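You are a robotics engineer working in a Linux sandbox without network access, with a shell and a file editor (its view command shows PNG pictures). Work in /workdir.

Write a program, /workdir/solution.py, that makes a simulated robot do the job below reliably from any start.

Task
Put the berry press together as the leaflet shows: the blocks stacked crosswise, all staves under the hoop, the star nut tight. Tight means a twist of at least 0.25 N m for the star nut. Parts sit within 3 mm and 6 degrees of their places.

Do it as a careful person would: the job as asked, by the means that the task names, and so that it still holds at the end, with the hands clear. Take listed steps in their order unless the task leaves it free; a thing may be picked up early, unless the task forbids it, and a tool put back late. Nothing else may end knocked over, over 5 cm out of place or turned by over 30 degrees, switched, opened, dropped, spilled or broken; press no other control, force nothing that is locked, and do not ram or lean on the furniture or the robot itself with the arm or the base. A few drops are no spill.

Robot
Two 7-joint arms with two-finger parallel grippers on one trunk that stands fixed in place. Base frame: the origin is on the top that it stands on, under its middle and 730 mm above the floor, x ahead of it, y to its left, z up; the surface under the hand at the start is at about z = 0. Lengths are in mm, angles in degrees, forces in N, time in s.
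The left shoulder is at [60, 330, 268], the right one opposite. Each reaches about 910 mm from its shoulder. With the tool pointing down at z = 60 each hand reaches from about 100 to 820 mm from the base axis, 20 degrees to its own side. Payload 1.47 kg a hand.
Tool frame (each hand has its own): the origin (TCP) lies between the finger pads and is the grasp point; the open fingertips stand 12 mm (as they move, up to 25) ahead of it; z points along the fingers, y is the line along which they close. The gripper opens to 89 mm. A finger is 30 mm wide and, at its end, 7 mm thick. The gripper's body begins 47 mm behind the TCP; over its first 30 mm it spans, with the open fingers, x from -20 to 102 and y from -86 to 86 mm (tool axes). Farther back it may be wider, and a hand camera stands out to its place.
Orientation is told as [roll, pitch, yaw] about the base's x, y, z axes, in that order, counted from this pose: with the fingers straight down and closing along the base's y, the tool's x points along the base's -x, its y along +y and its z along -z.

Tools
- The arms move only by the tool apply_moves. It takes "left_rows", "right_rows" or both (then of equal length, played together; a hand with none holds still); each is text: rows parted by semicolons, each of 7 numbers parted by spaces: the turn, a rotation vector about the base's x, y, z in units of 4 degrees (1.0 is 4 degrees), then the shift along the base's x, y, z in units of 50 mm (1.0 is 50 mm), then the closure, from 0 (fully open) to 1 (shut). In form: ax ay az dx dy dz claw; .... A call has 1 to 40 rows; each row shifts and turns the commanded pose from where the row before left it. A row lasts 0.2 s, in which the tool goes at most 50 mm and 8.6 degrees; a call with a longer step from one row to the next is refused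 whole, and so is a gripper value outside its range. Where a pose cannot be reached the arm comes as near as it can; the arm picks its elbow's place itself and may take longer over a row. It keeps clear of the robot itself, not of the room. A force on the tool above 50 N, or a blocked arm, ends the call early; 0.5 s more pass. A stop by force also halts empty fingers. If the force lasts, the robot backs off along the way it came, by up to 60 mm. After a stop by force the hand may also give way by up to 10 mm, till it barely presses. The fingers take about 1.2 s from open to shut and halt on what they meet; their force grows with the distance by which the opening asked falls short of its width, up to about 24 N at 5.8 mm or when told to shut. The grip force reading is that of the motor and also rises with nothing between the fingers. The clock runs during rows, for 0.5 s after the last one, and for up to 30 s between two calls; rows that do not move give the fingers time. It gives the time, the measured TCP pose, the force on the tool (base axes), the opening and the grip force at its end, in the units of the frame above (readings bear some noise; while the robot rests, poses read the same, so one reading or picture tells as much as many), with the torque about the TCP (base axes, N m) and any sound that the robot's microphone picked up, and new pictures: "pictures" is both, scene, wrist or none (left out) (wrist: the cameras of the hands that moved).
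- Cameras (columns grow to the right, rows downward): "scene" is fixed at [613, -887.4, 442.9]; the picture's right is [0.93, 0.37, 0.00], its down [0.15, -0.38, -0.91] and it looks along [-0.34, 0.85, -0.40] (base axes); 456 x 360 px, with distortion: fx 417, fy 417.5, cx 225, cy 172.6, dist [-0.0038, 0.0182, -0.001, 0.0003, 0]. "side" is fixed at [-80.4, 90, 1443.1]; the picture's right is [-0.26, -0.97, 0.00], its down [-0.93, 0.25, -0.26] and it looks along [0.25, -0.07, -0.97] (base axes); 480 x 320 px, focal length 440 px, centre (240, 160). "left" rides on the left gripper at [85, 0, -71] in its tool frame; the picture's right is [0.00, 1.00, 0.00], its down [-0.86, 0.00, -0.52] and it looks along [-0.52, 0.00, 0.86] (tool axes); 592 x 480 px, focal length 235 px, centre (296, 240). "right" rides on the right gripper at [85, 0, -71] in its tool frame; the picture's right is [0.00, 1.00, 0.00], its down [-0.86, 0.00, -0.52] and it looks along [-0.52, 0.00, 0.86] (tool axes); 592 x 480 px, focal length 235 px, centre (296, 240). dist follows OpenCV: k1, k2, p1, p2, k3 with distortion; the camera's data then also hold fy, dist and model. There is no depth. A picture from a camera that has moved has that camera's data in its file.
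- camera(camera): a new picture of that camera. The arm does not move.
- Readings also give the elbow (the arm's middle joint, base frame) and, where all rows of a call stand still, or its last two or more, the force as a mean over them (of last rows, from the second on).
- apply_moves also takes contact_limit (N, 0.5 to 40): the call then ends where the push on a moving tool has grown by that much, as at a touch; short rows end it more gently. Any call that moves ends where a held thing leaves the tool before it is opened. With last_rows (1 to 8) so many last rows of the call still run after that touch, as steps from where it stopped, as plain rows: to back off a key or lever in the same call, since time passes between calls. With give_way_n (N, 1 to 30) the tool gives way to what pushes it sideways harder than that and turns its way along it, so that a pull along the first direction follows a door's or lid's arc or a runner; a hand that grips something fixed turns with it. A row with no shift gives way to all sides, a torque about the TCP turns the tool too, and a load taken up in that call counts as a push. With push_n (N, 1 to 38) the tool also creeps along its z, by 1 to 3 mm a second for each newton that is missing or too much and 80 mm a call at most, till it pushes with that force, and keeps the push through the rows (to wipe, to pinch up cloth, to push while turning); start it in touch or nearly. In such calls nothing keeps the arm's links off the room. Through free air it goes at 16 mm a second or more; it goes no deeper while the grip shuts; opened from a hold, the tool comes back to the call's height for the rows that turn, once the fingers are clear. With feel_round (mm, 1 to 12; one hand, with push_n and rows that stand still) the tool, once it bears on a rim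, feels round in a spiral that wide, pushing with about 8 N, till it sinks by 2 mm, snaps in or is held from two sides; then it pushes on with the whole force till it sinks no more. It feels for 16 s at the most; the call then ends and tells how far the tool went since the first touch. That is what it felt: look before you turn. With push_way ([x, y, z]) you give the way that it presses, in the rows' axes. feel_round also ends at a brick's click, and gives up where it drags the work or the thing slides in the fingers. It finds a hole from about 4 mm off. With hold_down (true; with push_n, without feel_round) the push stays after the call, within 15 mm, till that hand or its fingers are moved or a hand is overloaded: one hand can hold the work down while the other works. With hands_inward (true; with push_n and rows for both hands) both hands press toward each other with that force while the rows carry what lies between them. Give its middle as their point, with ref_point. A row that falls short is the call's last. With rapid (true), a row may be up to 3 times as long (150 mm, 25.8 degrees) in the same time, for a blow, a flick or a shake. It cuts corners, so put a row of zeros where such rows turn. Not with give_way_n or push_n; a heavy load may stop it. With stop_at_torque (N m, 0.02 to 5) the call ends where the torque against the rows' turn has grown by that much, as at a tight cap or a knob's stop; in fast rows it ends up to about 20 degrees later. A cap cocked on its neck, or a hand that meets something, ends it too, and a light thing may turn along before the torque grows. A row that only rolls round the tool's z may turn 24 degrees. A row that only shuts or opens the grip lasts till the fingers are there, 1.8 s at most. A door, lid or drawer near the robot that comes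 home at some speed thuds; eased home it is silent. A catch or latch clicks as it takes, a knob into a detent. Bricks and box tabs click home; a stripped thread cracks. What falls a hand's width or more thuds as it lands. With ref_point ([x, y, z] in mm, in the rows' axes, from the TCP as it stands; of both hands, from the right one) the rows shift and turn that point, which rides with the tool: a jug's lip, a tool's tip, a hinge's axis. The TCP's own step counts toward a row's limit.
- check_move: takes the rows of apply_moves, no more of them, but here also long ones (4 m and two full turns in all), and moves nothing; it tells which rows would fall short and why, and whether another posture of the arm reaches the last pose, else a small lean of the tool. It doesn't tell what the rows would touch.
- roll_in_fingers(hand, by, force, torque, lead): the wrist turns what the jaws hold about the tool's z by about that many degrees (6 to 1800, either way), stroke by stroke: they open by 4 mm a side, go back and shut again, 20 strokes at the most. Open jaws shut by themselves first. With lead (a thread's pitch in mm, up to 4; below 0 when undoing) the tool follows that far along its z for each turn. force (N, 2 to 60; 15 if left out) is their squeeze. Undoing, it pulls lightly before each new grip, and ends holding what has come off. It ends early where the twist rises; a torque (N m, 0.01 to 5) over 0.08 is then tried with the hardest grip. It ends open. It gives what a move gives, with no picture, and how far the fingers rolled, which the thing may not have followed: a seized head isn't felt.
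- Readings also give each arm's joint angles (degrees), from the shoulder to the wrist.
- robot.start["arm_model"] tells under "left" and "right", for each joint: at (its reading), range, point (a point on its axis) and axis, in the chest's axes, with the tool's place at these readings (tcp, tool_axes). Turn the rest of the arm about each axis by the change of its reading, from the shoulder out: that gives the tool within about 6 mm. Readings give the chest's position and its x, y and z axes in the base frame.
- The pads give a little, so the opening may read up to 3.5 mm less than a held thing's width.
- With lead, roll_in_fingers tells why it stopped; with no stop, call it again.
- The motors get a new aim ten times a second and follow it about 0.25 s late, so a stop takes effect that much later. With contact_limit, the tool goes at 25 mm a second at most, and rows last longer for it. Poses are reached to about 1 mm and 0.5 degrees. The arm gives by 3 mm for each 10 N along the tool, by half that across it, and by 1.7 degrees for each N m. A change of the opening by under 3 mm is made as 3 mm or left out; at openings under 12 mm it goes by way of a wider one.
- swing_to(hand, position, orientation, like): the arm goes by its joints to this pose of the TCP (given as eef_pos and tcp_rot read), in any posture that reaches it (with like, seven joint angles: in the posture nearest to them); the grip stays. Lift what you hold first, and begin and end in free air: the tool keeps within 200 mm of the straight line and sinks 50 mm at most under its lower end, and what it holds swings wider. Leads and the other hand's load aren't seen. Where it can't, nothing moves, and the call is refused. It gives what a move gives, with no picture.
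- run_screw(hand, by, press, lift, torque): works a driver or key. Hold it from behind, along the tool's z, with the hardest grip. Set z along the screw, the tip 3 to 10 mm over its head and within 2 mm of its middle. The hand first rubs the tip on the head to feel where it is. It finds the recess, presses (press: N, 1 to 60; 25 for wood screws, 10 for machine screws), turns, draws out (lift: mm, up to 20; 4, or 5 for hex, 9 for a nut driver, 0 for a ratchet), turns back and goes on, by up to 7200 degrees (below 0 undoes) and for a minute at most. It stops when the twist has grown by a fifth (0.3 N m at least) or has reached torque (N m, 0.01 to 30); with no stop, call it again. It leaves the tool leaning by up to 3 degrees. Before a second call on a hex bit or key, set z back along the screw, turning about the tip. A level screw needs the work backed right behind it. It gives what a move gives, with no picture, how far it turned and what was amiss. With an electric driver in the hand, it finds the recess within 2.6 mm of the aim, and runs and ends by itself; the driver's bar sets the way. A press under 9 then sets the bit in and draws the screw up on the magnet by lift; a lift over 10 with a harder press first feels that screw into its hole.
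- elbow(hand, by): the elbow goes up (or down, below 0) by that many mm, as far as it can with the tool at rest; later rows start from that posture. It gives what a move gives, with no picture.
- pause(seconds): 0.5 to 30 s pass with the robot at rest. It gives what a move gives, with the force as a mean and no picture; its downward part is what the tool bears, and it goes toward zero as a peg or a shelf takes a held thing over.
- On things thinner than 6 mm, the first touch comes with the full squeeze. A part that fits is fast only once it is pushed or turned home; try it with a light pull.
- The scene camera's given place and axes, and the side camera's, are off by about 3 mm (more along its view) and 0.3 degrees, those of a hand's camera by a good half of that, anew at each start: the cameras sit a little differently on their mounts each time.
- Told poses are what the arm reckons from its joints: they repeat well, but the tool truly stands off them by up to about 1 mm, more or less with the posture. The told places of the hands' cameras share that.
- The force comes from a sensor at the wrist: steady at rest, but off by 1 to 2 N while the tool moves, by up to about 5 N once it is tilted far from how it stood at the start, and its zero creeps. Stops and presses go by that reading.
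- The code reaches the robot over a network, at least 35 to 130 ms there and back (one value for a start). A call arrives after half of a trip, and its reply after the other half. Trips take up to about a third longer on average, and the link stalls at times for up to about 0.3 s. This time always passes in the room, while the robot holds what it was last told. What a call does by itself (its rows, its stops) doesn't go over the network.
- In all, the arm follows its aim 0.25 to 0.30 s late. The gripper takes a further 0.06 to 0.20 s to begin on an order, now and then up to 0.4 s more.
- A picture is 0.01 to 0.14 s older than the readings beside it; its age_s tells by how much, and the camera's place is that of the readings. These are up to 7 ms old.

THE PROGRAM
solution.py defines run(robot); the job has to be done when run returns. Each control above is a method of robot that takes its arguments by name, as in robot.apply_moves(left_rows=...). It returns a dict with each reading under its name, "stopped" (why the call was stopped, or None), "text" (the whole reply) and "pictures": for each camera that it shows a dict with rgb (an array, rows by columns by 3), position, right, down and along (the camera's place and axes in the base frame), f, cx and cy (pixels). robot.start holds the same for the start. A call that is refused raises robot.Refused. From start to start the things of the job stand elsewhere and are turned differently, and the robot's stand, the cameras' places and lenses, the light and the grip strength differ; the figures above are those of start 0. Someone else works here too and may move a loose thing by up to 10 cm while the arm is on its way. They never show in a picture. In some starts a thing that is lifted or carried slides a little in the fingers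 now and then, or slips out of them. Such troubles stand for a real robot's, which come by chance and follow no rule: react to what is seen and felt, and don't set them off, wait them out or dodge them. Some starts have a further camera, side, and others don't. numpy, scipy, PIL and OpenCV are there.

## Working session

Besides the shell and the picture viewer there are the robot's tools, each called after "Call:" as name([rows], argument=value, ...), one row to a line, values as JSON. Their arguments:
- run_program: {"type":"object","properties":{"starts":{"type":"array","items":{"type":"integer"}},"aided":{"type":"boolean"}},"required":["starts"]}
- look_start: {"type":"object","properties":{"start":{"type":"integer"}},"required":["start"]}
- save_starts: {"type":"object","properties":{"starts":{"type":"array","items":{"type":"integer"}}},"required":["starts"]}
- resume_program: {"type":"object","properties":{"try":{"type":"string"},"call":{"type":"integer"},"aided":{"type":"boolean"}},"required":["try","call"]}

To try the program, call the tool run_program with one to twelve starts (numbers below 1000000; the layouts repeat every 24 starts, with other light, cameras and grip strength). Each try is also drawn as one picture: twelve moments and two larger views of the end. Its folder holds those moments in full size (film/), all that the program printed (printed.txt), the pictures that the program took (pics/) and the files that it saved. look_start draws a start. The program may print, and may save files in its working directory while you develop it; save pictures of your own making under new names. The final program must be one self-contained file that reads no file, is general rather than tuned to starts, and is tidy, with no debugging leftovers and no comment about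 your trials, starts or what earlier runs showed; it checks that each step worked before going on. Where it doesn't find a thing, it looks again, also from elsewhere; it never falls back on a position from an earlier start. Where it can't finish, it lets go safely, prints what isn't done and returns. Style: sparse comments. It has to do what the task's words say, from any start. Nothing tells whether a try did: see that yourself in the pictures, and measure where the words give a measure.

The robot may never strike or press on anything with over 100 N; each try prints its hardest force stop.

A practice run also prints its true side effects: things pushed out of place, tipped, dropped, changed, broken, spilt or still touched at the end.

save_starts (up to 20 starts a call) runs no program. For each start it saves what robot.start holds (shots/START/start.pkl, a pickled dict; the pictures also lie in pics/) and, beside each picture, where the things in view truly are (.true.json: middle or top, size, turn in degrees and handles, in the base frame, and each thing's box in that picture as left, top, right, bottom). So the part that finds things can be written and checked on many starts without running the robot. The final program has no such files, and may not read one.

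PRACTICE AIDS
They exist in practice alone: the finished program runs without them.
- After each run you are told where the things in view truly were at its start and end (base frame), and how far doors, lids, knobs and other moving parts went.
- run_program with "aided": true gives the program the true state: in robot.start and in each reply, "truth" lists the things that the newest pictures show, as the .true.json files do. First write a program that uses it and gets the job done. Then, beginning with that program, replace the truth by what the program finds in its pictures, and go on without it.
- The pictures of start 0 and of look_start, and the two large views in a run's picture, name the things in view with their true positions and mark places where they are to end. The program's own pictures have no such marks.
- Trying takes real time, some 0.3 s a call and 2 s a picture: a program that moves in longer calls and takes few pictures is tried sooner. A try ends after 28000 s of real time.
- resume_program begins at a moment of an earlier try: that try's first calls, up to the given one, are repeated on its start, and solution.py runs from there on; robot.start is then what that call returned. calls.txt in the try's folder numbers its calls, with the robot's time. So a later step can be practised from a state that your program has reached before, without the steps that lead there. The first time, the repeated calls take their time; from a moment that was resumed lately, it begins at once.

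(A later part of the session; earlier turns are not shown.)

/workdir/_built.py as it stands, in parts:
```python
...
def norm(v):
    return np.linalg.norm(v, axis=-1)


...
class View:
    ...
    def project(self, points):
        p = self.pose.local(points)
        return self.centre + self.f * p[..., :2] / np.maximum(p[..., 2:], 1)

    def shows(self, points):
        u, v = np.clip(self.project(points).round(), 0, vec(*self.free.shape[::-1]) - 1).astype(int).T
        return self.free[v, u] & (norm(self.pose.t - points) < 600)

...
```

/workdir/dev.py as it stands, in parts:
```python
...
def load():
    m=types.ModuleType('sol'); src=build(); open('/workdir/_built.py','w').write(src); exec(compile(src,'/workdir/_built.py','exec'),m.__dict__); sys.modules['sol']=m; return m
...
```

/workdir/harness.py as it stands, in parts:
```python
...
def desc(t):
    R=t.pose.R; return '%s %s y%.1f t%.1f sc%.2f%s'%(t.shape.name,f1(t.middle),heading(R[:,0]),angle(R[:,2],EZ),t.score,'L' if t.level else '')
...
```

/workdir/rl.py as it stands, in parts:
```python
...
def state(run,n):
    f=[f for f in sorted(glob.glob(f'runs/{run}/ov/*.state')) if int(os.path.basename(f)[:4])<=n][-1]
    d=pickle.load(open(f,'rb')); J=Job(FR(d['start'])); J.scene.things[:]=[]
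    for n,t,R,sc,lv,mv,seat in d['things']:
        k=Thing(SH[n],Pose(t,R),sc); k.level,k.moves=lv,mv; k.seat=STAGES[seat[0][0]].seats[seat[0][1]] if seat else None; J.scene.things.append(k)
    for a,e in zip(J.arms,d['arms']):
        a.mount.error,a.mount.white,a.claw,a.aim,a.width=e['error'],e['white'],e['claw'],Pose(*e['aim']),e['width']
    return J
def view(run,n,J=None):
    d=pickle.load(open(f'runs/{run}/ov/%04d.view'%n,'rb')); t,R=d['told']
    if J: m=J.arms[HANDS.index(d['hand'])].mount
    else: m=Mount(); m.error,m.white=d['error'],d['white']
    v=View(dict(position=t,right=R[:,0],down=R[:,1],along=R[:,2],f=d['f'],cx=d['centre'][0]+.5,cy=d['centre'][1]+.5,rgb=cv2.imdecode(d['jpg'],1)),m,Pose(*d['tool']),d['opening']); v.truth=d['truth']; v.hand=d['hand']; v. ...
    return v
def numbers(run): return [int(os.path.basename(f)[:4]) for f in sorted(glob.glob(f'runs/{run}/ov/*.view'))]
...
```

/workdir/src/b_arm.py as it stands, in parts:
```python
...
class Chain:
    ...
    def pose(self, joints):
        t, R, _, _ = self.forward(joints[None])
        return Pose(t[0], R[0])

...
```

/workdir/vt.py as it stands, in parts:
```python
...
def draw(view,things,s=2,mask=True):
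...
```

```bash
cd /workdir && ./brief 032_start8 032_start9 032_start10 | cut -c1-190; ./brief 032_start3 | cut -c1-190 | head -70
```

```text
== 032_start8
 100   126  145 SURVEY  ['(-1.5 0.5 1.1 2.1 -0.5 -0.6)', '(-0.0 -0.2 -0.3 -0.9 -2.6 -0.8)'] missing []
 122   201  212 PLAN shove ASIDE 8.2s half plate (420.5 337.8 15.8) y89.4 t0.0 sc0.79L left (-35.0 0.4 -0.0) gap 5.1
 145   252  253 TROUBLE could not make out or take hold of: half plate
 145   252  253 FIND [array([386.5 , 335.26,  15.49])]
 146   254  254 SURVEY the right hand did not get through ['(-1.5 0.5 1.1 2.1 -0.5 -0.6)', '(-0.0 -0.2 -0.3 -0.9 -2.6 -0.8)'] missing []
 146   254  254 TROUBLE in recover the right hand did not get through
 146   254  254 FIND [array([386.5 , 335.26,  15.49])]
 172   274  268 SURVEY  ['(-1.5 0.5 1.1 2.1 -0.5 -0.6)', '(-0.0 -0.2 -0.3 -0.9 -2.6 -0.8)'] missing []
 191   313  299 PLAN half plates 0.5s half plate (308.8 427.3 15.7) y45.0 t0.0 sc0.74L left ASIDE to (311.9 302.2 7.8) gap 3.3 30.0 cost 18.8 0.0 3.3 w 48.3 op 70.3 60.3 tilt 0 0
 231   389  370   CHECK half plate (364.3 23.2 48.0) y-91.3 t0.1 sc0.52L seated (2.1 1.4) ERR(-0.7 -0.8 -0.0) true y-91.0 t0 
 275   474  470 PLAN upper blocks 4.2s block (144.9 63.1 11.0) y-111.2 t90.0 sc0.78L right ASIDE to (224.5 194.8 18.9) gap 11.0 14.4 cost 1.2 2.0 0.8 w 26 op 48 38 tilt 0 0
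 295   517  506 PLAN upper blocks 0.6s block (224.6 195.1 18.9) y-110.6 t90.0 sc0.63L left ASIDE to (224.5 194.8 20.9) gap 11.1 26.9 cost 4.2 1.5 11.0 w 74 op 89.0 86 tilt 29 60
 339   601  590 PLAN upper blocks 1.8s block (171.9 -299.0 18.6) y-124.1 t12.2 sc0.74 left ASIDE to (224.5 194.8 20.9) gap 5.6 27.7 cost 16.0 8.6 4.0 w 22 op 44 34 tilt 25 30
 343   608  594    REFUSED swing_to it found no way there; nothing moved
 345   611  596    REFUSED swing_to it found no way there; nothing moved
 347   613  597    REFUSED swing_to it found no way there; nothing moved
 349   615  599    REFUSED swing_to it found no way there; nothing moved
 351   618  600    REFUSED swing_to it found no way there; nothing moved
 351   618  600 TROUBLE no clear way for the left arm
 351   618  602 PLAN upper blocks 1.8s block (171.9 -299.0 18.6) y-124.1 t12.2 sc0.74 right ASIDE to (224.5 194.8 20.9) gap 4.2 24.1 cost 23.3 1.8 5.6 w 22 op 44 34 tilt 39 45
 362   641  622    REFUSED swing_to it found no way there; nothing moved
 363   641  622    REFUSED swing_to it found no way there; nothing moved
 367   649  633 TROUBLE the block has slid in the fingers
 368   651  634   REPLAN put 2
 379   668  655 TROUBLE could not make out or take hold of: block
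 379   668  655 FIND [array([225.07, 195.77,  48.14])]
 398   695  672   GONE ['block (225.1 195.8 48.1) y-27.3 t38.6 sc0.20L']
 398   695  673 SURVEY  ['(-1.5 0.5 1.1 2.1 -0.5 -0.6)', '(-0.0 -0.2 -0.3 -0.9 -2.6 -0.8)'] missing []
 690  1232 1306 ABORT nut engaged
 690  1232 1306 END undone [] robot time 1213
== 032_start9
 104   122  146 SURVEY  ['(-1.8 0.2 3.9 -0.6 -1.1 3.8)', '(1.0 -1.8 -0.9 -0.2 2.2 1.9)'] missing []
 108   155  161 TROUBLE the strainer is out of reach this way
 140   219  220 TROUBLE the left hand did not get through
 141   219  220 FIND [array([339.84, 409.98, 159.33])]
 161   233  233 SURVEY  ['(-1.8 0.2 3.9 -0.6 -1.1 3.8)', '(1.0 -1.8 -0.9 -0.2 2.2 1.9)'] missing []
 203   307  305    REFUSED swing_to it found no way there; nothing moved
 205   310  306    REFUSED swing_to it found no way there; nothing moved
 207   313  308    REFUSED swing_to it found no way there; nothing moved
 209   315  309    REFUSED swing_to it found no way there; nothing moved
 211   316  310    REFUSED swing_to it found no way there; nothing moved
 211   316  310 TROUBLE no clear way for the left arm
 214   323  315 TROUBLE the block is out of reach this way
 234   358  352 PLAN lower blocks 2.3s block (107.9 430.7 17.5) y57.1 t170.9 sc0.76 left ASIDE to (174.3 455.0 21.1) gap 3.8 13.7 cost 19.7 1.5 7.0 w 22 op 44 34 tilt 39 45
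 274   427  420 PLAN upper blocks 0.8s block (2.2 -216.4 13.0) y64.7 t0.0 sc0.76L right ASIDE to (234.5 275.0 21.0) gap 28.9 11.0 cost 9.7 0.0 11.9 w 22 op 44 29 tilt 45 45
 286   451  438    REFUSED swing_to it found no way there; nothing moved
 288   457  444    REFUSED swing_to it found no way there; nothing moved
 290   459  446    REFUSED swing_to it found no way there; nothing moved
 292   461  448    REFUSED swing_to it found no way there; nothing moved
 292   461  448 TROUBLE no clear way for the right arm
 293   462  450   REPLAN put 4
 324   512  509 PLAN upper blocks 1.4s block (98.3 213.1 16.7) y38.2 t6.9 sc0.74 left ASIDE to (214.5 265.0 21.0) gap 6.4 30.0 cost 15.4 1.5 8.6 w 74 op 89.0 86 tilt 41 45
 406   654  653   CHECK stave (343.2 113.2 86.4) y122.8 t0.2 sc0.49L seated (2.1 3.2) ERR(1.2 0.2 0.4) true y126.0 t0 
 551   906  953    REFUSED swing_to it found no way there; nothing moved
 605   996 1077    REFUSED swing_to it found no way there; nothing moved
 607   998 1079    REFUSED swing_to it found no way there; nothing moved
 609  1001 1082    REFUSED swing_to it found no way there; nothing moved
 611  1004 1084    REFUSED swing_to it found no way there; nothing moved
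 613  1006 1085    REFUSED swing_to it found no way there; nothing moved
 613  1006 1085 TROUBLE no clear way for the right arm
 661  1088 1180    SOUND ['thud']
 662  1089 1181 TROUBLE the left arm was stopped on its way
 663  1089 1181 FIND [array([247.95, -92.39, 191.79])]
 681  1111 1197 SURVEY  ['(-1.8 0.2 3.9 -0.6 -1.1 3.8)', '(1.0 -1.8 -0.9 -0.2 2.2 1.9)'] missing []
 701  1151 1272 ABORT nut engaged
 701  1151 1272 END undone [] robot time 1186
== 032_start10
 100   115  134 SURVEY  ['(-0.9 -0.7 -0.6 0.6 0.9 0.9)', '(-1.5 0.5 -0.0 -0.4 -1.7 -0.6)'] missing []
 143   232  231 PLAN shove ASIDE 2.3s half plate (231.9 357.7 15.9) y76.0 t0.0 sc0.80L right (8.6 -44.2 0.0) gap 18.6
 155   257  255 TROUBLE could not make out or take hold of: half plate
 155   257  255 FIND [array([241.13, 317.48,  15.78])]
 176   275  269   GONE ['half plate (241.1 317.5 15.8) y76.8 t0.0 sc0.09L']
 176   275  269 SURVEY  ['(-0.9 -0.7 -0.6 0.6 0.9 0.9)', '(-1.5 0.5 -0.0 -0.4 -1.7 -0.6)'] missing []
 176   275  272 PLAN shove ASIDE 2.3s half plate (232.9 324.4 15.8) y59.8 t0.0 sc0.81L right (38.9 -22.6 0.0) gap 10.4
 183   290  282 TROUBLE could not make out or take hold of: half plate
 183   290  282 FIND [array([232.89, 324.43,  15.83])]
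 200   306  294 SURVEY  ['(-0.9 -0.7 -0.6 0.6 0.9 0.9)', '(-1.5 0.5 -0.0 -0.4 -1.7 -0.6)'] missing []
 200   306  296 PLAN shove ASIDE 2.3s half plate (232.8 324.3 15.9) y60.0 t0.0 sc0.81L right (-3.9 -44.8 0.0) gap 10.9
 207   320  305 TROUBLE could not make out or take hold of: half plate
 207   320  305 FIND [array([232.82, 324.31,  15.88])]
 224   334  317 SURVEY  ['(-0.9 -0.7 -0.6 0.6 0.9 0.9)', '(-1.5 0.5 -0.0 -0.4 -1.7 -0.6)'] missing []
 224   334  319 PLAN shove ASIDE 2.3s half plate (232.8 324.5 15.9) y59.9 t0.0 sc0.83L right (38.9 -22.6 0.0) gap 9.1
 255   391  382 PLAN lower blocks 7.3s block (91.7 -76.0 10.9) y119.0 t90.0 sc0.82L left ASIDE to (195.0 153.4 18.8) gap 13.5 12.9 cost 3.4 2.0 4.1 w 26 op 48 38 tilt 20 19
 276   435  427 PLAN lower blocks 5.4s block (194.5 153.3 18.8) y118.8 t90.0 sc0.61L right ASIDE to (195.0 153.4 20.8) gap 30.0 20.7 cost 4.5 1.5 11.9 w 74 op 89.0 86 tilt 30 60
 303   489  479    REFUSED swing_to it found no way there; nothing moved
 305   492  481    REFUSED swing_to it found no way there; nothing moved
 307   494  483    REFUSED swing_to it found no way there; nothing moved
 309   496  484    REFUSED swing_to it found no way there; nothing moved
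 309   496  484 TROUBLE no clear way for the right arm
 311   500  489    REFUSED swing_to it found no way there; nothing moved
 313   503  491    REFUSED swing_to it found no way there; nothing moved
 315   506  493    REFUSED swing_to it found no way there; nothing moved
 317   509  495    REFUSED swing_to it found no way there; nothing moved
 319   511  496    REFUSED swing_to it found no way there; nothing moved
 319   511  496 TROUBLE no clear way for the right arm
 321   517  503    REFUSED swing_to it found no way there; nothing moved
 323   519  504    REFUSED swing_to it found no way there; nothing moved
 325   522  506    REFUSED swing_to it found no way there; nothing moved
 327   525  508    REFUSED swing_to it found no way there; nothing moved
 329   527  509    REFUSED swing_to it found no way there; nothing moved
 329   527  509 TROUBLE no clear way for the right arm
 348   562  549 PLAN lower blocks 3.9s block (98.4 48.7 17.0) y11.5 t173.6 sc0.80 right ASIDE to (175.0 143.4 20.9) gap 14.4 21.0 cost 2.5 0.0 2.7 w 22 op 44 34 tilt 8 15
 389   633  626 PLAN upper blocks 1.5s block (147.2 256.9 20.9) y23.6 t0.0 sc0.79L left ASIDE to (194.9 233.4 20.8) gap 10.7 30.0 cost 12.1 0.0 8.4 w 22 op 44 34 tilt 45 45
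 433   714  706 PLAN upper blocks 0.8s block (-27.6 -241.2 13.0) y139.2 t0.0 sc0.71L right ASIDE to (175.0 143.4 20.9) gap 30.0 27.6 cost 8.5 1.8 4.5 w 22 op 44 34 tilt 30 30
 464   775  758    REFUSED swing_to it found no way there; nothing moved
 466   778  760    REFUSED swing_to it found no way there; nothing moved
 468   780  761    REFUSED swing_to it found no way there; nothing moved
 468   780  761 TROUBLE no clear way for the right arm
 500   834  816 TROUBLE the left hand did not get through
 501   835  816 FIND [array([ 339.71, -196.56,  146.56])]
 528   862  841 SURVEY  ['(-0.9 -0.7 -0.6 0.6 0.9 0.9)', '(-1.5 0.5 -0.0 -0.4 -1.7 -0.6)'] missing []
 627  1040 1067   LOWER  calls 6 height -2.0 side (0.0 1.4)
 691  1147 1215   LOWER  calls 6 height -2.0 side (-0.8 1.1)
 725  1207 1279    REFUSED swing_to it found no way there; nothing moved
 727  1212 1283    REFUSED swing_to it found no way there; nothing moved
 729  1214 1285    REFUSED swing_to it found no way there; nothing moved
 731  1216 1287    REFUSED swing_to it found no way there; nothing moved
 731  1216 1287 TROUBLE no clear way for the right arm
 732  1218 1289   REPLAN put 4
 787  1316 1393    REFUSED swing_to it found no way there; nothing moved
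 789  1319 1394    REFUSED swing_to it found no way there; nothing moved
 791  1322 1396    REFUSED swing_to it found no way there; nothing moved
 793  1324 1397    REFUSED swing_to it found no way there; nothing moved
 795  1326 1399    REFUSED swing_to it found no way there; nothing moved
 795  1326 1399 TROUBLE no clear way for the left arm
 826  1384 1465 TROUBLE the left hand did not get through
 827  1384 1466 FIND [array([ 294.16, -350.36,  151.7 ])]
 854  1404 1487 SURVEY  ['(-0.9 -0.7 -0.6 0.6 0.9 0.9)', '(-1.5 0.5 -0.0 -0.4 -1.7 -0.6)'] missing []
 891  1476 1613 ABORT nut engaged
 891  1476 1613 END undone [] robot time 1493
== 032_start3
 100   126  145 FIND ()
 189   235  233 AUDIT 5
 239   289  297 SURVEY  ['(0.4 0.5 -3.3 -1.5 2.1 -2.5)', '(0.3 -1.3 -0.1 -0.9 -0.3 -2.1)'] missing [('block', 1)]
 239   289  297 SURVEY  ['(0.4 0.5 -3.3 -1.5 2.1 -2.5)', '(0.3 -1.3 -0.1 -0.9 -0.3 -2.1)'] missing [('block', 1)]
 307   446  426    REFUSED swing_to it found no way there; nothing moved
 309   448  428    REFUSED swing_to it found no way there; nothing moved
 311   451  430    REFUSED swing_to it found no way there; nothing moved
 313   454  432    REFUSED swing_to it found no way there; nothing moved
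 315   456  433    REFUSED swing_to it found no way there; nothing moved
 315   456  433 TROUBLE no clear way for the left arm
 322   472  446 TROUBLE could not make out or take hold of: block
 322   472  446 FIND [array([ 149.06, -186.74,   16.64])]
 332   480  453   GONE ['block (149.1 -186.7 16.6) y135.9 t7.6 sc0.21']
 347   496  466 AUDIT 5
 518   664  639 SURVEY  ['(0.4 0.5 -3.3 -1.5 2.1 -2.5)', '(0.3 -1.3 -0.1 -0.9 -0.3 -2.1)'] missing [('block', 1)]
 523   701  659   GONE ['star nut (162.0 -48.5 30.8) y145.4 t99.6 sc0.48']
 523   701  659 TROUBLE could not make out or take hold of: star nut
 523   701  659 FIND [array([162.01, -48.48,  30.81])]
 548   726  677 AUDIT 5
 719   893  850 SURVEY  ['(0.4 0.5 -3.3 -1.5 2.1 -2.5)', '(0.3 -1.3 -0.1 -0.9 -0.3 -2.1)'] missing [('block', 1)]
 741   963  906 PLAN lower blocks 1.3s block (47.3 241.8 13.0) y146.0 t0.0 sc0.80L left ASIDE to (224.4 245.1 21.3) gap 10.6 30.0 cost 13.8 7.1 8.3 w 22 op 37 34 tilt 44 45
 755   986  927 TROUBLE the block has slid in the fingers
 756   988  928   REPLAN put 2
 766  1003  950 TROUBLE could not make out or take hold of: block
 766  1003  950 FIND [array([224.75, 254.9 ,  44.73])]
 786  1019  964   GONE ['block (224.7 254.9 44.7) y56.1 t31.5 sc0.45L']
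 802  1040  982 AUDIT 5
 964  1205 1167 SURVEY  ['(0.4 0.5 -3.3 -1.5 2.1 -2.5)', '(0.3 -1.3 -0.1 -0.9 -0.3 -2.1)'] missing [('block', 1)]
 984  1271 1221 PLAN upper blocks 0.9s block (159.1 -405.8 17.5) y4.5 t7.9 sc0.75 right ASIDE to (224.6 95.1 21.1) gap 7.5 21.0 cost 15.0 0.0 6.3 w 22 op 44 34 tilt 37 45
1027  1342 1287 PLAN failed upper blocks could not make out or take hold of: a part
1027  1342 1287 TROUBLE could not make out or take hold of: a part
1027  1342 1287 FIND []
1100  1407 1341 AUDIT 5
1224  1529 1478 SURVEY  ['(0.4 0.5 -3.3 -1.5 2.1 -2.5)', '(0.3 -1.3 -0.1 -0.9 -0.3 -2.1)'] missing [('block', 1)]
1224  1529 1478 PLAN failed upper blocks could not make out or take hold of: a part
1224  1529 1478 TROUBLE could not make out or take hold of: a part
1224  1529 1478 FIND []
1295  1621 1552 AUDIT 5
1419  1744 1703 SURVEY  ['(0.4 0.5 -3.3 -1.5 2.1 -2.5)', '(0.3 -1.3 -0.1 -0.9 -0.3 -2.1)'] missing [('block', 1)]
1419  1744 1703 PLAN failed upper blocks could not make out or take hold of: a part
1419  1744 1703 TROUBLE could not make out or take hold of: a part
1419  1744 1703 FIND []
1490  1836 1777 AUDIT 5
1614  1960 1929 SURVEY  ['(0.4 0.5 -3.3 -1.5 2.1 -2.5)', '(0.3 -1.3 -0.1 -0.9 -0.3 -2.1)'] missing [('block', 1)]
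1614  1960 1929 PLAN failed upper blocks could not make out or take hold of: a part
1614  1960 1929 TROUBLE could not make out or take hold of: a part
1614  1960 1929 FIND []
1685  2054 2010 AUDIT 5
1809  2180 2164 SURVEY  ['(0.4 0.5 -3.3 -1.5 2.1 -2.5)', '(0.3 -1.3 -0.1 -0.9 -0.3 -2.1)'] missing [('block', 1)]
1809  2180 2164 PLAN failed upper blocks could not make out or take hold of: a part
1809  2180 2164 TROUBLE could not make out or take hold of: a part
1809  2180 2164 FIND []
1880  2271 2244 AUDIT 5
2004  2396 2394 SURVEY  ['(0.4 0.5 -3.3 -1.5 2.1 -2.5)', '(0.3 -1.3 -0.1 -0.9 -0.3 -2.1)'] missing [('block', 1)]
2004  2396 2394 PLAN failed upper blocks could not make out or take hold of: a part
2004  2396 2394 TROUBLE could not make out or take hold of: a part
2004  2396 2394 FIND []
2075  2490 2472 AUDIT 5
2199  2616 2633 SURVEY  ['(0.4 0.5 -3.3 -1.5 2.1 -2.5)', '(0.3 -1.3 -0.1 -0.9 -0.3 -2.1)'] missing [('block', 1)]
2199  2616 2633 PLAN failed upper blocks could not make out or take hold of: a part
2199  2616 2633 TROUBLE could not make out or take hold of: a part
2199  2616 2633 FIND []
2270  2713 2712 AUDIT 5
2394  2840 2868 SURVEY  ['(0.4 0.5 -3.3 -1.5 2.1 -2.5)', '(0.3 -1.3 -0.1 -0.9 -0.3 -2.1)'] missing [('block', 1)]
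2394  2840 2868 PLAN failed upper blocks could not make out or take hold of: a part
2394  2840 2868 TROUBLE could not make out or take hold of: a part
2394  2840 2868 FIND []
2466  2948 2956 AUDIT 5
2590  3075 3115 SURVEY  ['(0.4 0.5 -3.3 -1.5 2.1 -2.5)', '(0.3 -1.3 -0.1 -0.9 -0.3 -2.1)'] missing [('block', 1)]
```

```bash
cd /workdir && ./lg 032_start8 122 147 all | cut -c1-170; echo; ./lg 032_start10 143 240 all | grep -v "apply l\|swing l" | awk '$1<=156 || ($1>=176 && $1<=184) || ($1>=200 && $1<=208) || $1>=224' | cut -c1-170; grep -n "nut" runs/032_start3/log.txt | head
```

```text
 122   201  204    refine strainer (339.4 25.2 45.8) y75.1 t0.0 sc0.61L moved (-0.4 0.1 0.0) 0.0 ERR(-0.6 0.2 -0.2) true y-82.0 t0 True
 122   201  204    press moved (-0.1 0.0 0.0) 0.01 (339.5 25.2 7.8 -0.0 -0.0 0.1)
 122   201  204   CHECK strainer (339.4 25.2 45.8) y75.1 t0.0 sc0.61L seated (0.2 0.0) ERR(-0.6 0.2 -0.2) true y-82.0 t0 
 122   201  212 PLAN shove ASIDE 8.2s half plate (420.5 337.8 15.8) y89.4 t0.0 sc0.79L left (-35.0 0.4 -0.0) gap 5.1
 123   210  217       . apply l (341.8 35.0 197.6) (0.0 30.1 75.1) F (-0.3 -0.4 0.4) op 33.1 j7 -96 
 124   212  218       . apply l (341.9 34.9 197.5) (0.1 30.2 75.1) F (-0.1 -0.2 0.3) op 54.0 j7 -96 
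 125   213  219       . swing l (350.6 170.0 208.7) (10.3 -4.2 78.0) F (0.3 0.3 -0.1) op 54.0 j7 -72 
 126   215  220       . swing l (409.7 332.4 204.5) (0.4 -44.8 89.3) F (0.8 -0.4 -0.7) op 54.0 j7 -48 
 129   220  223       . apply l (409.3 333.1 93.8) (0.5 -44.9 89.2) F (0.5 0.2 -0.7) op 54.0 j7 -35 
 130   220  224    refine half plate (420.1 337.0 15.6) y89.5 t0.0 sc0.65L moved (-0.4 -0.7 -0.1) 0.1 ERR(-0.9 -1.0 -0.4) true y89.0 t0 
 131   224  227       . apply l (409.0 332.2 44.6) (0.3 -44.9 89.3) F (1.0 0.4 0.7) op 54.0 j7 -28 
 132   226  232       . apply l (374.3 332.0 44.3) (0.1 -45.0 89.4) F (1.6 0.3 2.4) op 54.4 j7 -26 
 133   228  234       . apply l (376.6 332.0 94.2) (0.2 -44.9 89.4) F (0.6 -0.1 -0.4) op 54.0 j7 -33 
 134   228  234    refine half plate (387.2 334.6 15.6) y89.4 t0.0 sc0.53L moved (-1.9 -2.7 -0.1) 0.1 ERR(-0.8 -1.4 -0.4) true y90.0 t0 True
 134   228  234   CHECK half plate (387.2 334.6 15.6) y89.4 t0.0 sc0.53L aside  ERR(-0.8 -1.4 -0.4) true y90.0 t0 
 134   228  235 PLAN half plates 0.2s half plate (387.2 334.6 15.6) y89.4 t0.0 sc0.53L right final to (339.5 25.2 48.6) gap 18.8 5.5 cost 1.7 3.0 2.7 w 48.3 op 70.3 60.3 
 135   230  236       . apply l (376.7 331.8 199.1) (0.1 -44.8 89.3) F (0.7 -0.2 -0.7) op 54.0 j7 -46 
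 136   233  237       . swing l (269.6 469.9 350.2) (-0.1 0.0 -80.0) F (0.5 -0.1 -0.4) op 54.0 j7 67 
 137   234  238       . apply r (269.9 -469.6 350.3) (-0.2 0.1 80.0) F (0.4 -0.2 0.2) op 69.8 j7 66 
 138   238  240       . swing r (388.3 301.4 201.4) (0.2 12.1 -90.7) F (0.4 -0.1 0.3) op 69.8 j7 -30 
 141   244  244       . apply r (388.0 302.1 91.3) (0.2 12.1 -90.7) F (0.4 -0.1 0.2) op 69.8 j7 -31 
 142   244  244    refine half plate (386.5 335.3 15.5) y90.1 t0.0 sc0.69L moved (-0.7 1.0 -0.1) 0.7 ERR(-1.5 -0.7 -0.5) true y90.0 t0 
 143   247  246       . apply r (387.5 303.3 41.3) (0.2 12.0 -89.7) F (0.5 0.0 0.3) op 69.8 j7 -32 
 144   250  250       . apply r (386.2 305.6 49.6) (0.1 12.1 -90.0) F (0.5 -0.1 0.2) op 0.0 j7 -32 stopped in row 1 (right hand): the held thing left the tool
 145   252  253       . apply r (386.5 305.6 49.4) (0.1 12.1 -90.0) F (0.3 -0.2 0.0) op 69.8 j7 -32 
 145   252  253 TROUBLE could not make out or take hold of: half plate
 145   252  253 FIND [array([386.5 , 335.26,  15.49])]
 146   254  254       . apply r (386.3 305.3 202.9) (0.1 12.0 -90.0) F (0.3 -0.2 -0.2) op 69.8 j7 -30 
 146   254  254 SURVEY the right hand did not get through ['(-1.5 0.5 1.1 2.1 -0.5 -0.6)', '(-0.0 -0.2 -0.3 -0.9 -2.6 -0.8)'] missing []
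 146   254  254 TROUBLE in recover the right hand did not get through
 146   254  254 FIND [array([386.5 , 335.26,  15.49])]
 147   256  256       . swing r (269.2 -470.0 350.2) (-0.2 -0.2 80.2) F (0.5 -0.3 0.2) op 69.8 j7 66 

 143   232  229    refine half plate (315.9 -26.1 47.7) y-87.9 t0.0 sc0.53L moved (0.3 -0.6 -0.0) 2.0 ERR(-0.1 -1.1 -0.3) true y-88.0 t0 True
 143   232  229    press moved (0.2 -0.1 0.0) 0.09 (289.9 -25.9 7.8 -0.1 0.0 0.0)
 143   232  229   CHECK half plate (315.9 -26.1 47.7) y-87.9 t0.0 sc0.53L seated (0.3 2.1) ERR(-0.1 -1.1 -0.3) true y-88.0 t0 
 143   232  231 PLAN shove ASIDE 2.3s half plate (231.9 357.7 15.9) y76.0 t0.0 sc0.80L right (8.6 -44.2 0.0) gap 18.6
 146   240  235       . apply r (270.2 -470.0 350.3) (0.2 0.0 80.1) F (-0.2 0.0 -0.2) op 0.0 j7 66 
 147   244  238       . swing r (243.6 415.0 198.0) (-0.1 -29.9 101.0) F (0.0 0.0 -0.6) op 0.0 j7 143 
 150   249  242       . apply r (244.6 414.9 89.1) (-0.1 -30.0 100.9) F (0.0 -0.1 0.0) op 0.0 j7 138 
 151   249  243    refine half plate (233.3 357.7 15.8) y76.8 t0.0 sc0.44L moved (1.5 0.4 -0.1) 0.8 ERR(1.3 -1.3 -0.2) true y76.0 t0 
 152   252  245       . apply r (245.1 415.3 39.0) (-0.1 -30.0 101.9) F (0.0 -0.5 -0.2) op 0.0 j7 135 
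 153   255  252       . apply r (253.4 371.3 39.3) (-0.1 -30.0 101.9) F (-0.1 1.4 1.9) op 0.0 j7 130 
 154   257  254       . apply r (252.7 373.9 88.6) (-0.1 -30.0 102.0) F (0.4 0.2 -0.1) op 0.0 j7 132 
 155   257  255    refine half plate (240.6 317.2 15.8) y76.5 t0.0 sc0.09L moved (-0.6 -0.4 -0.0) 0.4 ERR(7.6 -8.8 -0.2) true y60.0 t0 
 155   257  255   CHECK half plate (241.1 317.5 15.8) y76.8 t0.0 sc0.09L aside  ERR(8.1 -8.5 -0.2) true y60.0 t0 could not make out or take hold of: half plate
 155   257  255 TROUBLE could not make out or take hold of: half plate
 155   257  255 FIND [array([241.13, 317.48,  15.78])]
 156   258  256       . apply r (252.6 373.6 196.9) (-0.1 -29.9 101.9) F (0.1 -0.2 -0.2) op 0.0 j7 138 
 176   275  269   GONE ['half plate (241.1 317.5 15.8) y76.8 t0.0 sc0.09L']
 176   275  269 SURVEY  ['(-0.9 -0.7 -0.6 0.6 0.9 0.9)', '(-1.5 0.5 -0.0 -0.4 -1.7 -0.6)'] missing []
 176   275  269      half plate (232.9 324.4 15.8) y59.8 t0.0 sc0.81L ERR(-0.1 -1.6 -0.2) true y60.0 t0
 176   275  272 PLAN shove ASIDE 2.3s half plate (232.9 324.4 15.8) y59.8 t0.0 sc0.81L right (38.9 -22.6 0.0) gap 10.4
 178   281  275       . apply r (270.2 -470.3 349.9) (-0.1 0.0 80.0) F (0.2 0.1 -0.1) op 0.0 j7 66 
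 179   285  278       . swing r (196.5 345.6 196.2) (-0.2 45.2 -30.4) F (0.1 -0.1 0.0) op 0.0 j7 -101 
 182   290  281       . apply r (196.3 345.4 85.2) (0.0 44.9 -30.2) F (0.1 -0.2 -0.5) op 0.0 j7 -110 
 183   290  282    refine half plate (232.9 324.4 15.8) y59.8 t0.0 sc0.00L moved (0.0 0.0 0.0) 0.0 ERR(-0.1 -1.6 -0.2) true y60.0 t0 could not make out or take hold of: h
 183   290  282 TROUBLE could not make out or take hold of: half plate
 183   290  282 FIND [array([232.89, 324.43,  15.83])]
 184   292  283       . apply r (196.3 345.5 196.4) (0.0 44.8 -30.3) F (0.2 0.0 0.0) op 0.0 j7 -100 
 200   306  294 SURVEY  ['(-0.9 -0.7 -0.6 0.6 0.9 0.9)', '(-1.5 0.5 -0.0 -0.4 -1.7 -0.6)'] missing []
 200   306  296 PLAN shove ASIDE 2.3s half plate (232.8 324.3 15.9) y60.0 t0.0 sc0.81L right (-3.9 -44.8 0.0) gap 10.9
 202   312  299       . apply r (270.1 -469.7 349.9) (-0.1 -0.1 80.2) F (0.2 -0.1 0.1) op 0.0 j7 67 
 203   315  301       . swing r (260.3 375.8 198.7) (0.1 30.0 -95.0) F (-0.2 -0.1 0.1) op 0.0 j7 -18 
 206   320  304       . apply r (260.2 376.1 88.6) (0.0 30.0 -95.1) F (0.1 -0.1 0.2) op 0.0 j7 -20 
 207   320  305    refine half plate (232.8 324.3 15.9) y60.0 t0.0 sc0.32L moved (0.0 0.0 0.0) 0.0 ERR(-0.2 -1.7 -0.1) true y60.0 t0 could not make out or take hold of: h
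 207   320  305 TROUBLE could not make out or take hold of: half plate
 207   320  305 FIND [array([232.82, 324.31,  15.88])]
 208   322  306       . apply r (260.8 375.5 197.6) (0.0 30.0 -95.1) F (0.2 -0.2 -0.1) op 0.0 j7 -17 
 224   334  317 SURVEY  ['(-0.9 -0.7 -0.6 0.6 0.9 0.9)', '(-1.5 0.5 -0.0 -0.4 -1.7 -0.6)'] missing []
 224   334  319 PLAN shove ASIDE 2.3s half plate (232.8 324.5 15.9) y59.9 t0.0 sc0.83L right (38.9 -22.6 0.0) gap 9.1
 226   340  322       . apply r (270.2 -470.4 350.0) (-0.1 0.2 79.9) F (0.2 -0.2 0.3) op 0.0 j7 66 
 227   344  325       . swing r (199.4 344.2 199.1) (0.1 -29.9 149.7) F (-0.1 -0.3 0.0) op 0.0 j7 90 
 230   349  329       . apply r (199.5 343.5 88.9) (0.1 -29.9 149.7) F (0.0 -0.3 -0.1) op 0.0 j7 84 
 231   349  329    refine half plate (234.2 325.3 15.7) y59.7 t0.0 sc0.50L moved (1.3 0.7 -0.1) 0.2 ERR(1.2 -0.7 -0.3) true y60.0 t0 
 232   353  332       . apply r (201.0 344.4 38.9) (0.1 -29.8 149.7) F (-0.2 0.1 0.1) op 0.0 j7 81 
 233   356  338       . apply r (239.2 322.1 39.3) (0.1 -29.9 149.7) F (-1.4 0.1 0.8) op 0.0 j7 78 
 234   358  341       . apply r (236.5 323.4 89.8) (0.0 -29.8 149.7) F (-0.4 0.0 -0.1) op 0.0 j7 81 
 235   358  341    refine half plate (268.9 305.7 15.6) y59.6 t0.0 sc0.45L moved (-0.8 0.8 -0.1) 0.1 ERR(0.9 -0.3 -0.4) true y60.0 t0 True
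 235   358  341   CHECK half plate (268.9 305.7 15.6) y59.6 t0.0 sc0.45L aside  ERR(0.9 -0.3 -0.4) true y60.0 t0 
 235   358  341 PLAN half plates 0.1s half plate (268.9 305.7 15.6) y59.6 t0.0 sc0.45L right final to (289.9 -25.9 48.6) gap 13.3 1.3 cost 1.7 3.0 18.9 w 48.3 op 70.3 60.
 236   360  342       . apply r (236.5 323.0 196.9) (0.1 -29.8 149.7) F (-0.3 0.3 -0.1) op 0.0 j7 87 
 237   361  343       . apply r (236.7 323.3 197.6) (0.0 -29.8 149.7) F (-0.3 0.2 0.1) op 70.0 j7 87 
 238   364  344       . swing r (253.2 277.3 202.0) (0.1 12.2 -120.1) F (0.1 0.0 0.5) op 70.0 j7 16 
111: 239   289  297      star nut (162.0 -48.5 30.8) y145.4 t99.6 sc0.48 
302: 523   701  659   GONE ['star nut (162.0 -48.5 30.8) y145.4 t99.6 sc0.48']
303: 523   701  659 TROUBLE could not make out or take hold of: star nut
1310:2785  3292 3341 END undone ['upper blocks', 'thrust disc', 'staves', 'hoop', 'star nut'] robot time 2471
```

```bash
cd /workdir && cat > /tmp/t2.py <<'EOF'
import sys; sys.path.insert(0,'/workdir')
from rl import *
run='032_start3'; J=state(run,240); N=[n for n in numbers(run) if n<=100]
V=[view(run,n,J) for n in N]
for t in J.scene.parts: print(desc(t))
def crops(p,k=4,r=60):
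    out=[]
    for v in sorted([v for v in V if v.shows(p[None])[0]],key=lambda v:norm(v.pose.t-p))[:k]:
        im=draw(v,J.scene.things[1:],3,False); u,w=(v.project(p)*3).astype(int)
        im=cv2.copyMakeBorder(im,200,200,200,200,0); out.append(im[w+200-150:w+200+150,u+200-150:u+200+150])
    return np.hstack(out)
cv2.imwrite('v/m.png',np.vstack([crops(vec(158,-40,15)),crops(vec(590,-265,20))]))
EOF
python /tmp/t2.py; python - <<'EOF'
import pickle
L,E=pickle.load(open('/workdir/data/scene3.pkl','rb')); print([(n,t.round(),s) for n,t,R,s,l in L if n=='star nut'])
EOF
```

```text
hoop        [ 345.  -399.6    7.7] yaw   -0.1 tilt   0.0 sc 0.90
strainer    [359.3 110.4   8. ] yaw   -0.0 tilt   0.0 sc 0.79
thrust disc [ 389.9 -244.6    7.5] yaw   -0.0 tilt   0.0 sc 0.89
half plate  [364.3 260.3   7.9] yaw  -90.0 tilt   0.0 sc 0.87
half plate  [315.6 260.1   8. ] yaw   80.4 tilt   0.0 sc 0.86
star nut    [138.9 -49.4  34.7] yaw  145.4 tilt  99.6 sc 0.48
block       [ 47.3 241.8  13. ] yaw  146.0 tilt   0.0 sc 0.80
block       [ 149.1 -186.7   16.6] yaw  135.9 tilt   7.6 sc 0.76
block       [ 159.1 -405.8   17.5] yaw    4.5 tilt   7.9 sc 0.75
stave       [536.8 353.   49.9] yaw  124.8 tilt 180.0 sc 0.79
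stave       [ 264.6 -234.8   57.9] yaw  116.1 tilt 180.0 sc 0.76
stave       [ 518.7 -205.6   49.9] yaw   88.4 tilt 180.0 sc 0.73
stave       [550.8 118.2   5.8] yaw -142.4 tilt  90.0 sc 0.78
stave       [540.3 239.4  49.9] yaw   11.0 tilt   0.0 sc 0.78
stave       [ 432.9 -295.5   57.4] yaw -173.3 tilt 179.9 sc 0.73
stave       [ 224.1 -491.7   58. ] yaw -100.9 tilt 180.0 sc 0.69
stave       [541.2 289.3  49.9] yaw -134.3 tilt 180.0 sc 0.74
stave       [505.7 -65.7  57.9] yaw   37.4 tilt   0.0 sc 0.72
stave       [ 531.9 -129.4   49.9] yaw   92.9 tilt 180.0 sc 0.77
[('star nut', array([ 547., -355.,   13.]), np.float64(0.4495232537323778))]
```

View /workdir/v/m.png

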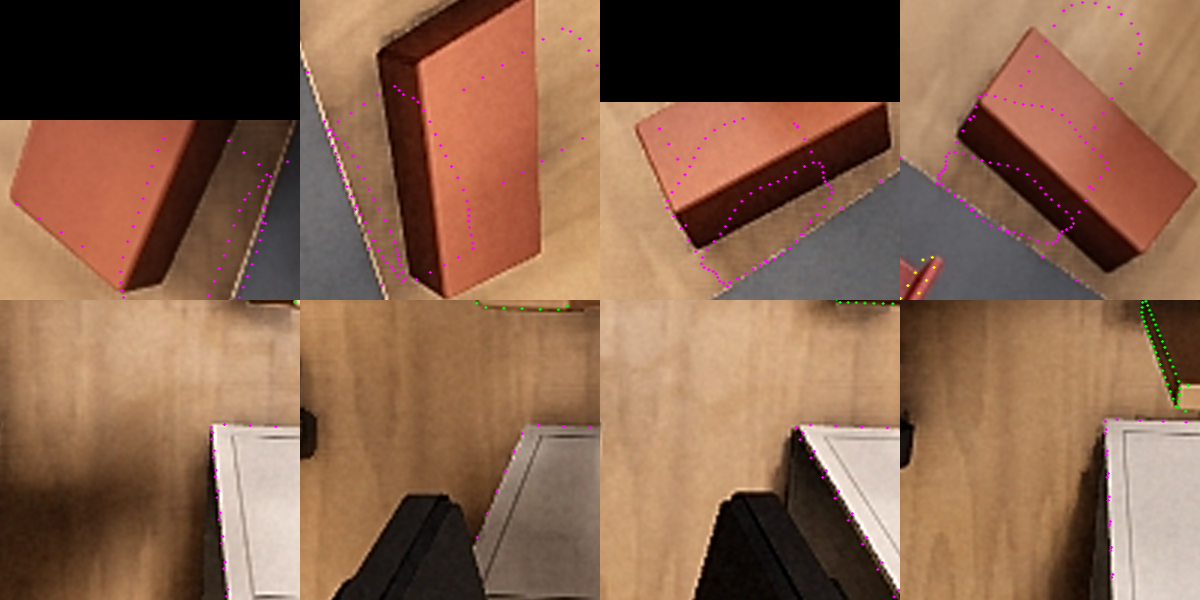

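```bash
cd /workdir && for r in runs/02[5-9]_* runs/03*; do awk -v r=$r '/PLAN half plates/ {match($0,/gap .*/); s=substr($0,RSTART); sub(/ w .* tilt/," tilt",s); p=($0 ~ /ASIDE/)?"aside":"final"; on=1; next} on && /op [0-9.]+ / && /apply/ {match($0,/op [0-9.]+/); o=substr($0,RSTART+3,RLENGTH-3); if (o<52 && !g) g=o} on && /   load /{match($0,/in hand.*ERR/); l=substr($0,RSTART,RLENGTH-3); if(!L) L=l} on && /LOWER/ {match($0,/height [-0-9.]+/); h=substr($0,RSTART,RLENGTH)} on && (/ CHECK half/ || /TROUBLE/) {x=$0; sub(/.*sc[0-9.L]+ /,"",x); print substr(r,6),p,s,"op",g,h,L,substr(x,1,45); on=0; g=0; L=""; h=""}' $r/log.txt; done | cut -c1-200
```

```text
027_start0 final gap 11.8 5.6 cost 1.8 3.0 2.8 tilt 12 12 op 33.1 height 0.7 in hand (0.6 0.4 0.4) (-0.0 -0.0 -0.3)  seated (1.1 0.6) ERR(-0.1 -0.6 -0.6) true y-8
027_start0 final gap 17.1 3.0 cost 0.8 0.0 10.2 tilt 0 0 op 47.1 height 6.1 in hand (0.4 -0.9 -0.0) (-0.0 -0.1 0.7)  seated (1.1 1.1) ERR(-0.2 -1.1 -0.8) true y91
027_start2 final gap 30.0 3.0 cost 0.8 0.0 8.3 tilt 0 0 op 33.3 height 2.6 in hand (0.1 0.4 0.3) (0.0 0.0 0.0)  seated (1.1 0.9) ERR(-1.2 -0.2 -0.3) true y89
027_start2 final gap 9.6 2.8 cost 2.7 0.0 9.1 tilt 0 0 op 47.4 height 7.3 in hand (0.2 0.1 0.4) (0.0 0.0 -0.4)  seated (1.5 0.7) ERR(-0.9 2.5 -0.2) true y-90
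028_start3 final gap 17.1 3.0 cost 0.8 0.0 8.2 tilt 0 0 op 32.5 height 1.5 in hand (0.2 0.4 0.6) (-0.0 -0.0 -0.2)  seated (1.5 1.0) ERR(-0.8 2.3 0.7) true y-89.
028_start3 final gap 30.0 1.8 cost 0.8 0.0 14.2 tilt 0 0 op 47.1 height 6.7 in hand (0.1 0.2 0.6) (-0.0 0.0 0.1)  seated (1.1 0.3) ERR(0.6 -0.9 -1.2) true y90.
028_start4 final gap 30.0 3.0 cost 1.1 0.0 8.2 tilt 0 0 op 32.9 height 1.6 in hand (0.4 -0.0 0.5) (0.0 -0.0 0.1)  seated (1.3 1.3) ERR(-0.4 0.9 0.3) true y-91.
028_start4 final gap 22.5 2.4 cost 4.2 0.0 12.6 tilt 15 0 op 47.2 height 6.8 in hand (0.2 0.0 0.3) (-0.0 -0.0 -0.2)  seated (0.6 0.2) ERR(-0.2 0.4 -0.4) true y90.
028_start5 final gap 26.3 3.0 cost 0.9 0.0 8.2 tilt 0 0 op 33.2 height 2.5 in hand (0.0 0.1 0.2) (0.0 -0.0 -0.1)  seated (0.5 1.6) ERR(-0.2 0.1 -0.1) true y-91
028_start5 final gap 9.8 2.8 cost 3.5 0.0 10.8 tilt 11 0 op 47.2 height 6.4 in hand (1.1 -0.9 0.7) (-0.0 -0.1 -0.1)  seated (1.0 0.6) ERR(-1.3 0.6 -0.8) true y90.
028_start6 final gap 30.0 5.6 cost 1.7 3.0 2.3 tilt 11 12 op 33.1 height 0.8 in hand (0.9 -0.0 0.3) (0.0 -0.0 -0.1)  seated (0.6 0.4) ERR(-0.8 -0.2 0.1) true y-90
028_start6 final gap 12.0 2.2 cost 0.8 0.0 12.1 tilt 0 0 op 47.1 height 6.9 in hand (-0.4 -0.4 0.3) (0.0 0.1 0.1)  seated (1.0 0.7) ERR(0.5 -0.0 -0.5) true y89.
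031_start3 final gap 17.1 3.0 cost 0.8 0.0 8.2 tilt 0 0 op 32.5 height 1.8 in hand (0.0 0.3 0.3) (-0.0 -0.0 -0.2)  seated (1.3 1.0) ERR(-1.0 1.4 0.4) true y-89.
031_start3 final gap 30.0 2.0 cost 0.8 0.0 12.8 tilt 0 0 op 47.1 height 6.3 in hand (-0.1 0.4 0.7) (-0.0 0.1 0.2)  seated (0.4 0.4) ERR(0.4 -0.6 -0.8) true y90.
031_start7 final gap 20.8 3.0 cost 0.2 0.0 8.2 tilt 0 0 op 32.8 height 1.6 in hand (-0.1 -0.2 0.0) (-0.0 -0.0 0.5)  seated (1.0 2.1) ERR(-0.4 -1.1 0.0) true y-88
031_start7 final gap 30.0 2.6 cost 0.9 0.0 10.6 tilt 0 0 op 47.2 height 6.4 in hand (-0.7 0.1 -0.0) (0.0 0.0 0.1)  seated (0.9 0.4) ERR(0.6 0.7 -0.5) true y90.0
031_start8 aside gap 3.2 30.0 cost 19.2 0.0 7.3 tilt 0 0 op 33.1 height -1.1 in hand (-0.6 0.1 0.6) (0.0 0.1 0.4)  aside  ERR(-0.8 -0.7 -0.2) true y30.0 t0 
031_start8 final gap 30.0 5.6 cost 2.1 3.0 2.8 tilt 12 12 op 47.2 height 1.7 in hand (-0.0 -0.0 0.3) (0.0 0.1 0.1)  seated (1.4 1.5) ERR(-0.4 -1.3 -0.3) true y-8
031_start9 final gap 17.2 3.0 cost 3.8 0.0 8.2 tilt 0 0 op 33.2 height 2.6 in hand (0.2 -0.7 0.3) (-0.0 0.0 0.3)  seated (0.9 1.3) ERR(0.3 1.6 -0.1) true y-89.
031_start9 final gap 8.1 0.7 cost 5.1 3.0 22.1 tilt 11 12 op 27.2 height 8.4 in hand (0.2 -0.7 0.2) (0.0 -0.0 -0.5)  seated (1.7 0.7) ERR(-0.7 2.0 -0.2) true y92.
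032_start10 final gap 17.1 3.0 cost 3.6 0.0 8.3 tilt 0 0 op 33.2 height 2.2 in hand (0.3 -0.1 0.6) (-0.0 0.1 0.3)  seated (0.3 2.1) ERR(-0.1 -1.1 -0.3) true y-8
032_start10 final gap 13.3 1.3 cost 1.7 3.0 18.9 tilt 11 12 op 0.0 height 7.7 in hand (0.5 -0.4 -0.0) (-0.0 -0.0 -0.1)  seated (0.6 0.4) ERR(-0.6 0.7 0.2) true y90.0
032_start3 final gap 17.2 3.0 cost 0.8 0.0 8.2 tilt 0 0 op 32.5 height 1.7 in hand (-0.1 0.6 0.5) (-0.0 0.0 -0.3)  seated (1.0 1.1) ERR(-0.8 1.5 0.4) true y-89.
032_start3 final gap 30.0 2.1 cost 0.8 0.0 12.5 tilt 0 0 op 47.1 height 7.0 in hand (-0.3 0.4 0.4) (-0.0 0.0 -0.0)  seated (1.1 0.5) ERR(0.7 -0.5 -1.1) true y90.
032_start8 final gap 18.8 5.5 cost 1.7 3.0 2.7 tilt 12 12 op 0.0    145   252  253 TROUBLE could not make out or
032_start8 final gap 23.0 3.0 cost 0.8 0.0 8.2 tilt 0 0 op 47.2 height 2.8 in hand (0.1 0.6 0.3) (0.0 0.1 -0.2)  seated (0.3 0.7) ERR(-0.8 -0.2 -0.6) true y89
032_start8 aside gap 3.3 30.0 cost 18.8 0.0 3.3 tilt 0 0 op 47.5 height -0.7 in hand (-0.8 0.0 0.3) (0.0 0.0 0.1)  aside  ERR(-0.5 -0.8 -0.2) true y-60.0 t0 
032_start8 final gap 30.0 3.0 cost 2.7 0.0 8.2 tilt 0 0 op 47.2 height 5.8 in hand (-0.4 -0.3 0.1) (-0.0 0.1 0.5)  seated (2.1 1.4) ERR(-0.7 -0.8 -0.0) true y-9
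032_start9 final gap 17.2 3.0 cost 3.8 0.0 8.2 tilt 0 0 op 32.4    140   219  220 TROUBLE the left hand did not
032_start9 final gap 14.7 3.0 cost 3.4 0.0 8.2 tilt 0 0 op 47.2 height 2.3 in hand (0.3 -0.8 0.1) (-0.0 -0.0 0.5)  seated (0.6 2.2) ERR(-0.3 1.6 0.2) true y-89.
032_start9 final gap 7.6 1.0 cost 10.1 3.0 22.3 tilt 11 12 op 47.2 height 7.7 in hand (0.8 -0.9 0.3) (-0.0 0.0 -0.1)  seated (0.4 1.3) ERR(-1.9 2.2 0.0) true y91.0awk: fatal: cannot open file `runs/029_start3/log.txt' for reading: No such file or directory
awk: fatal: cannot open file `runs/030_start3/log.txt' for reading: No such file or directory
```

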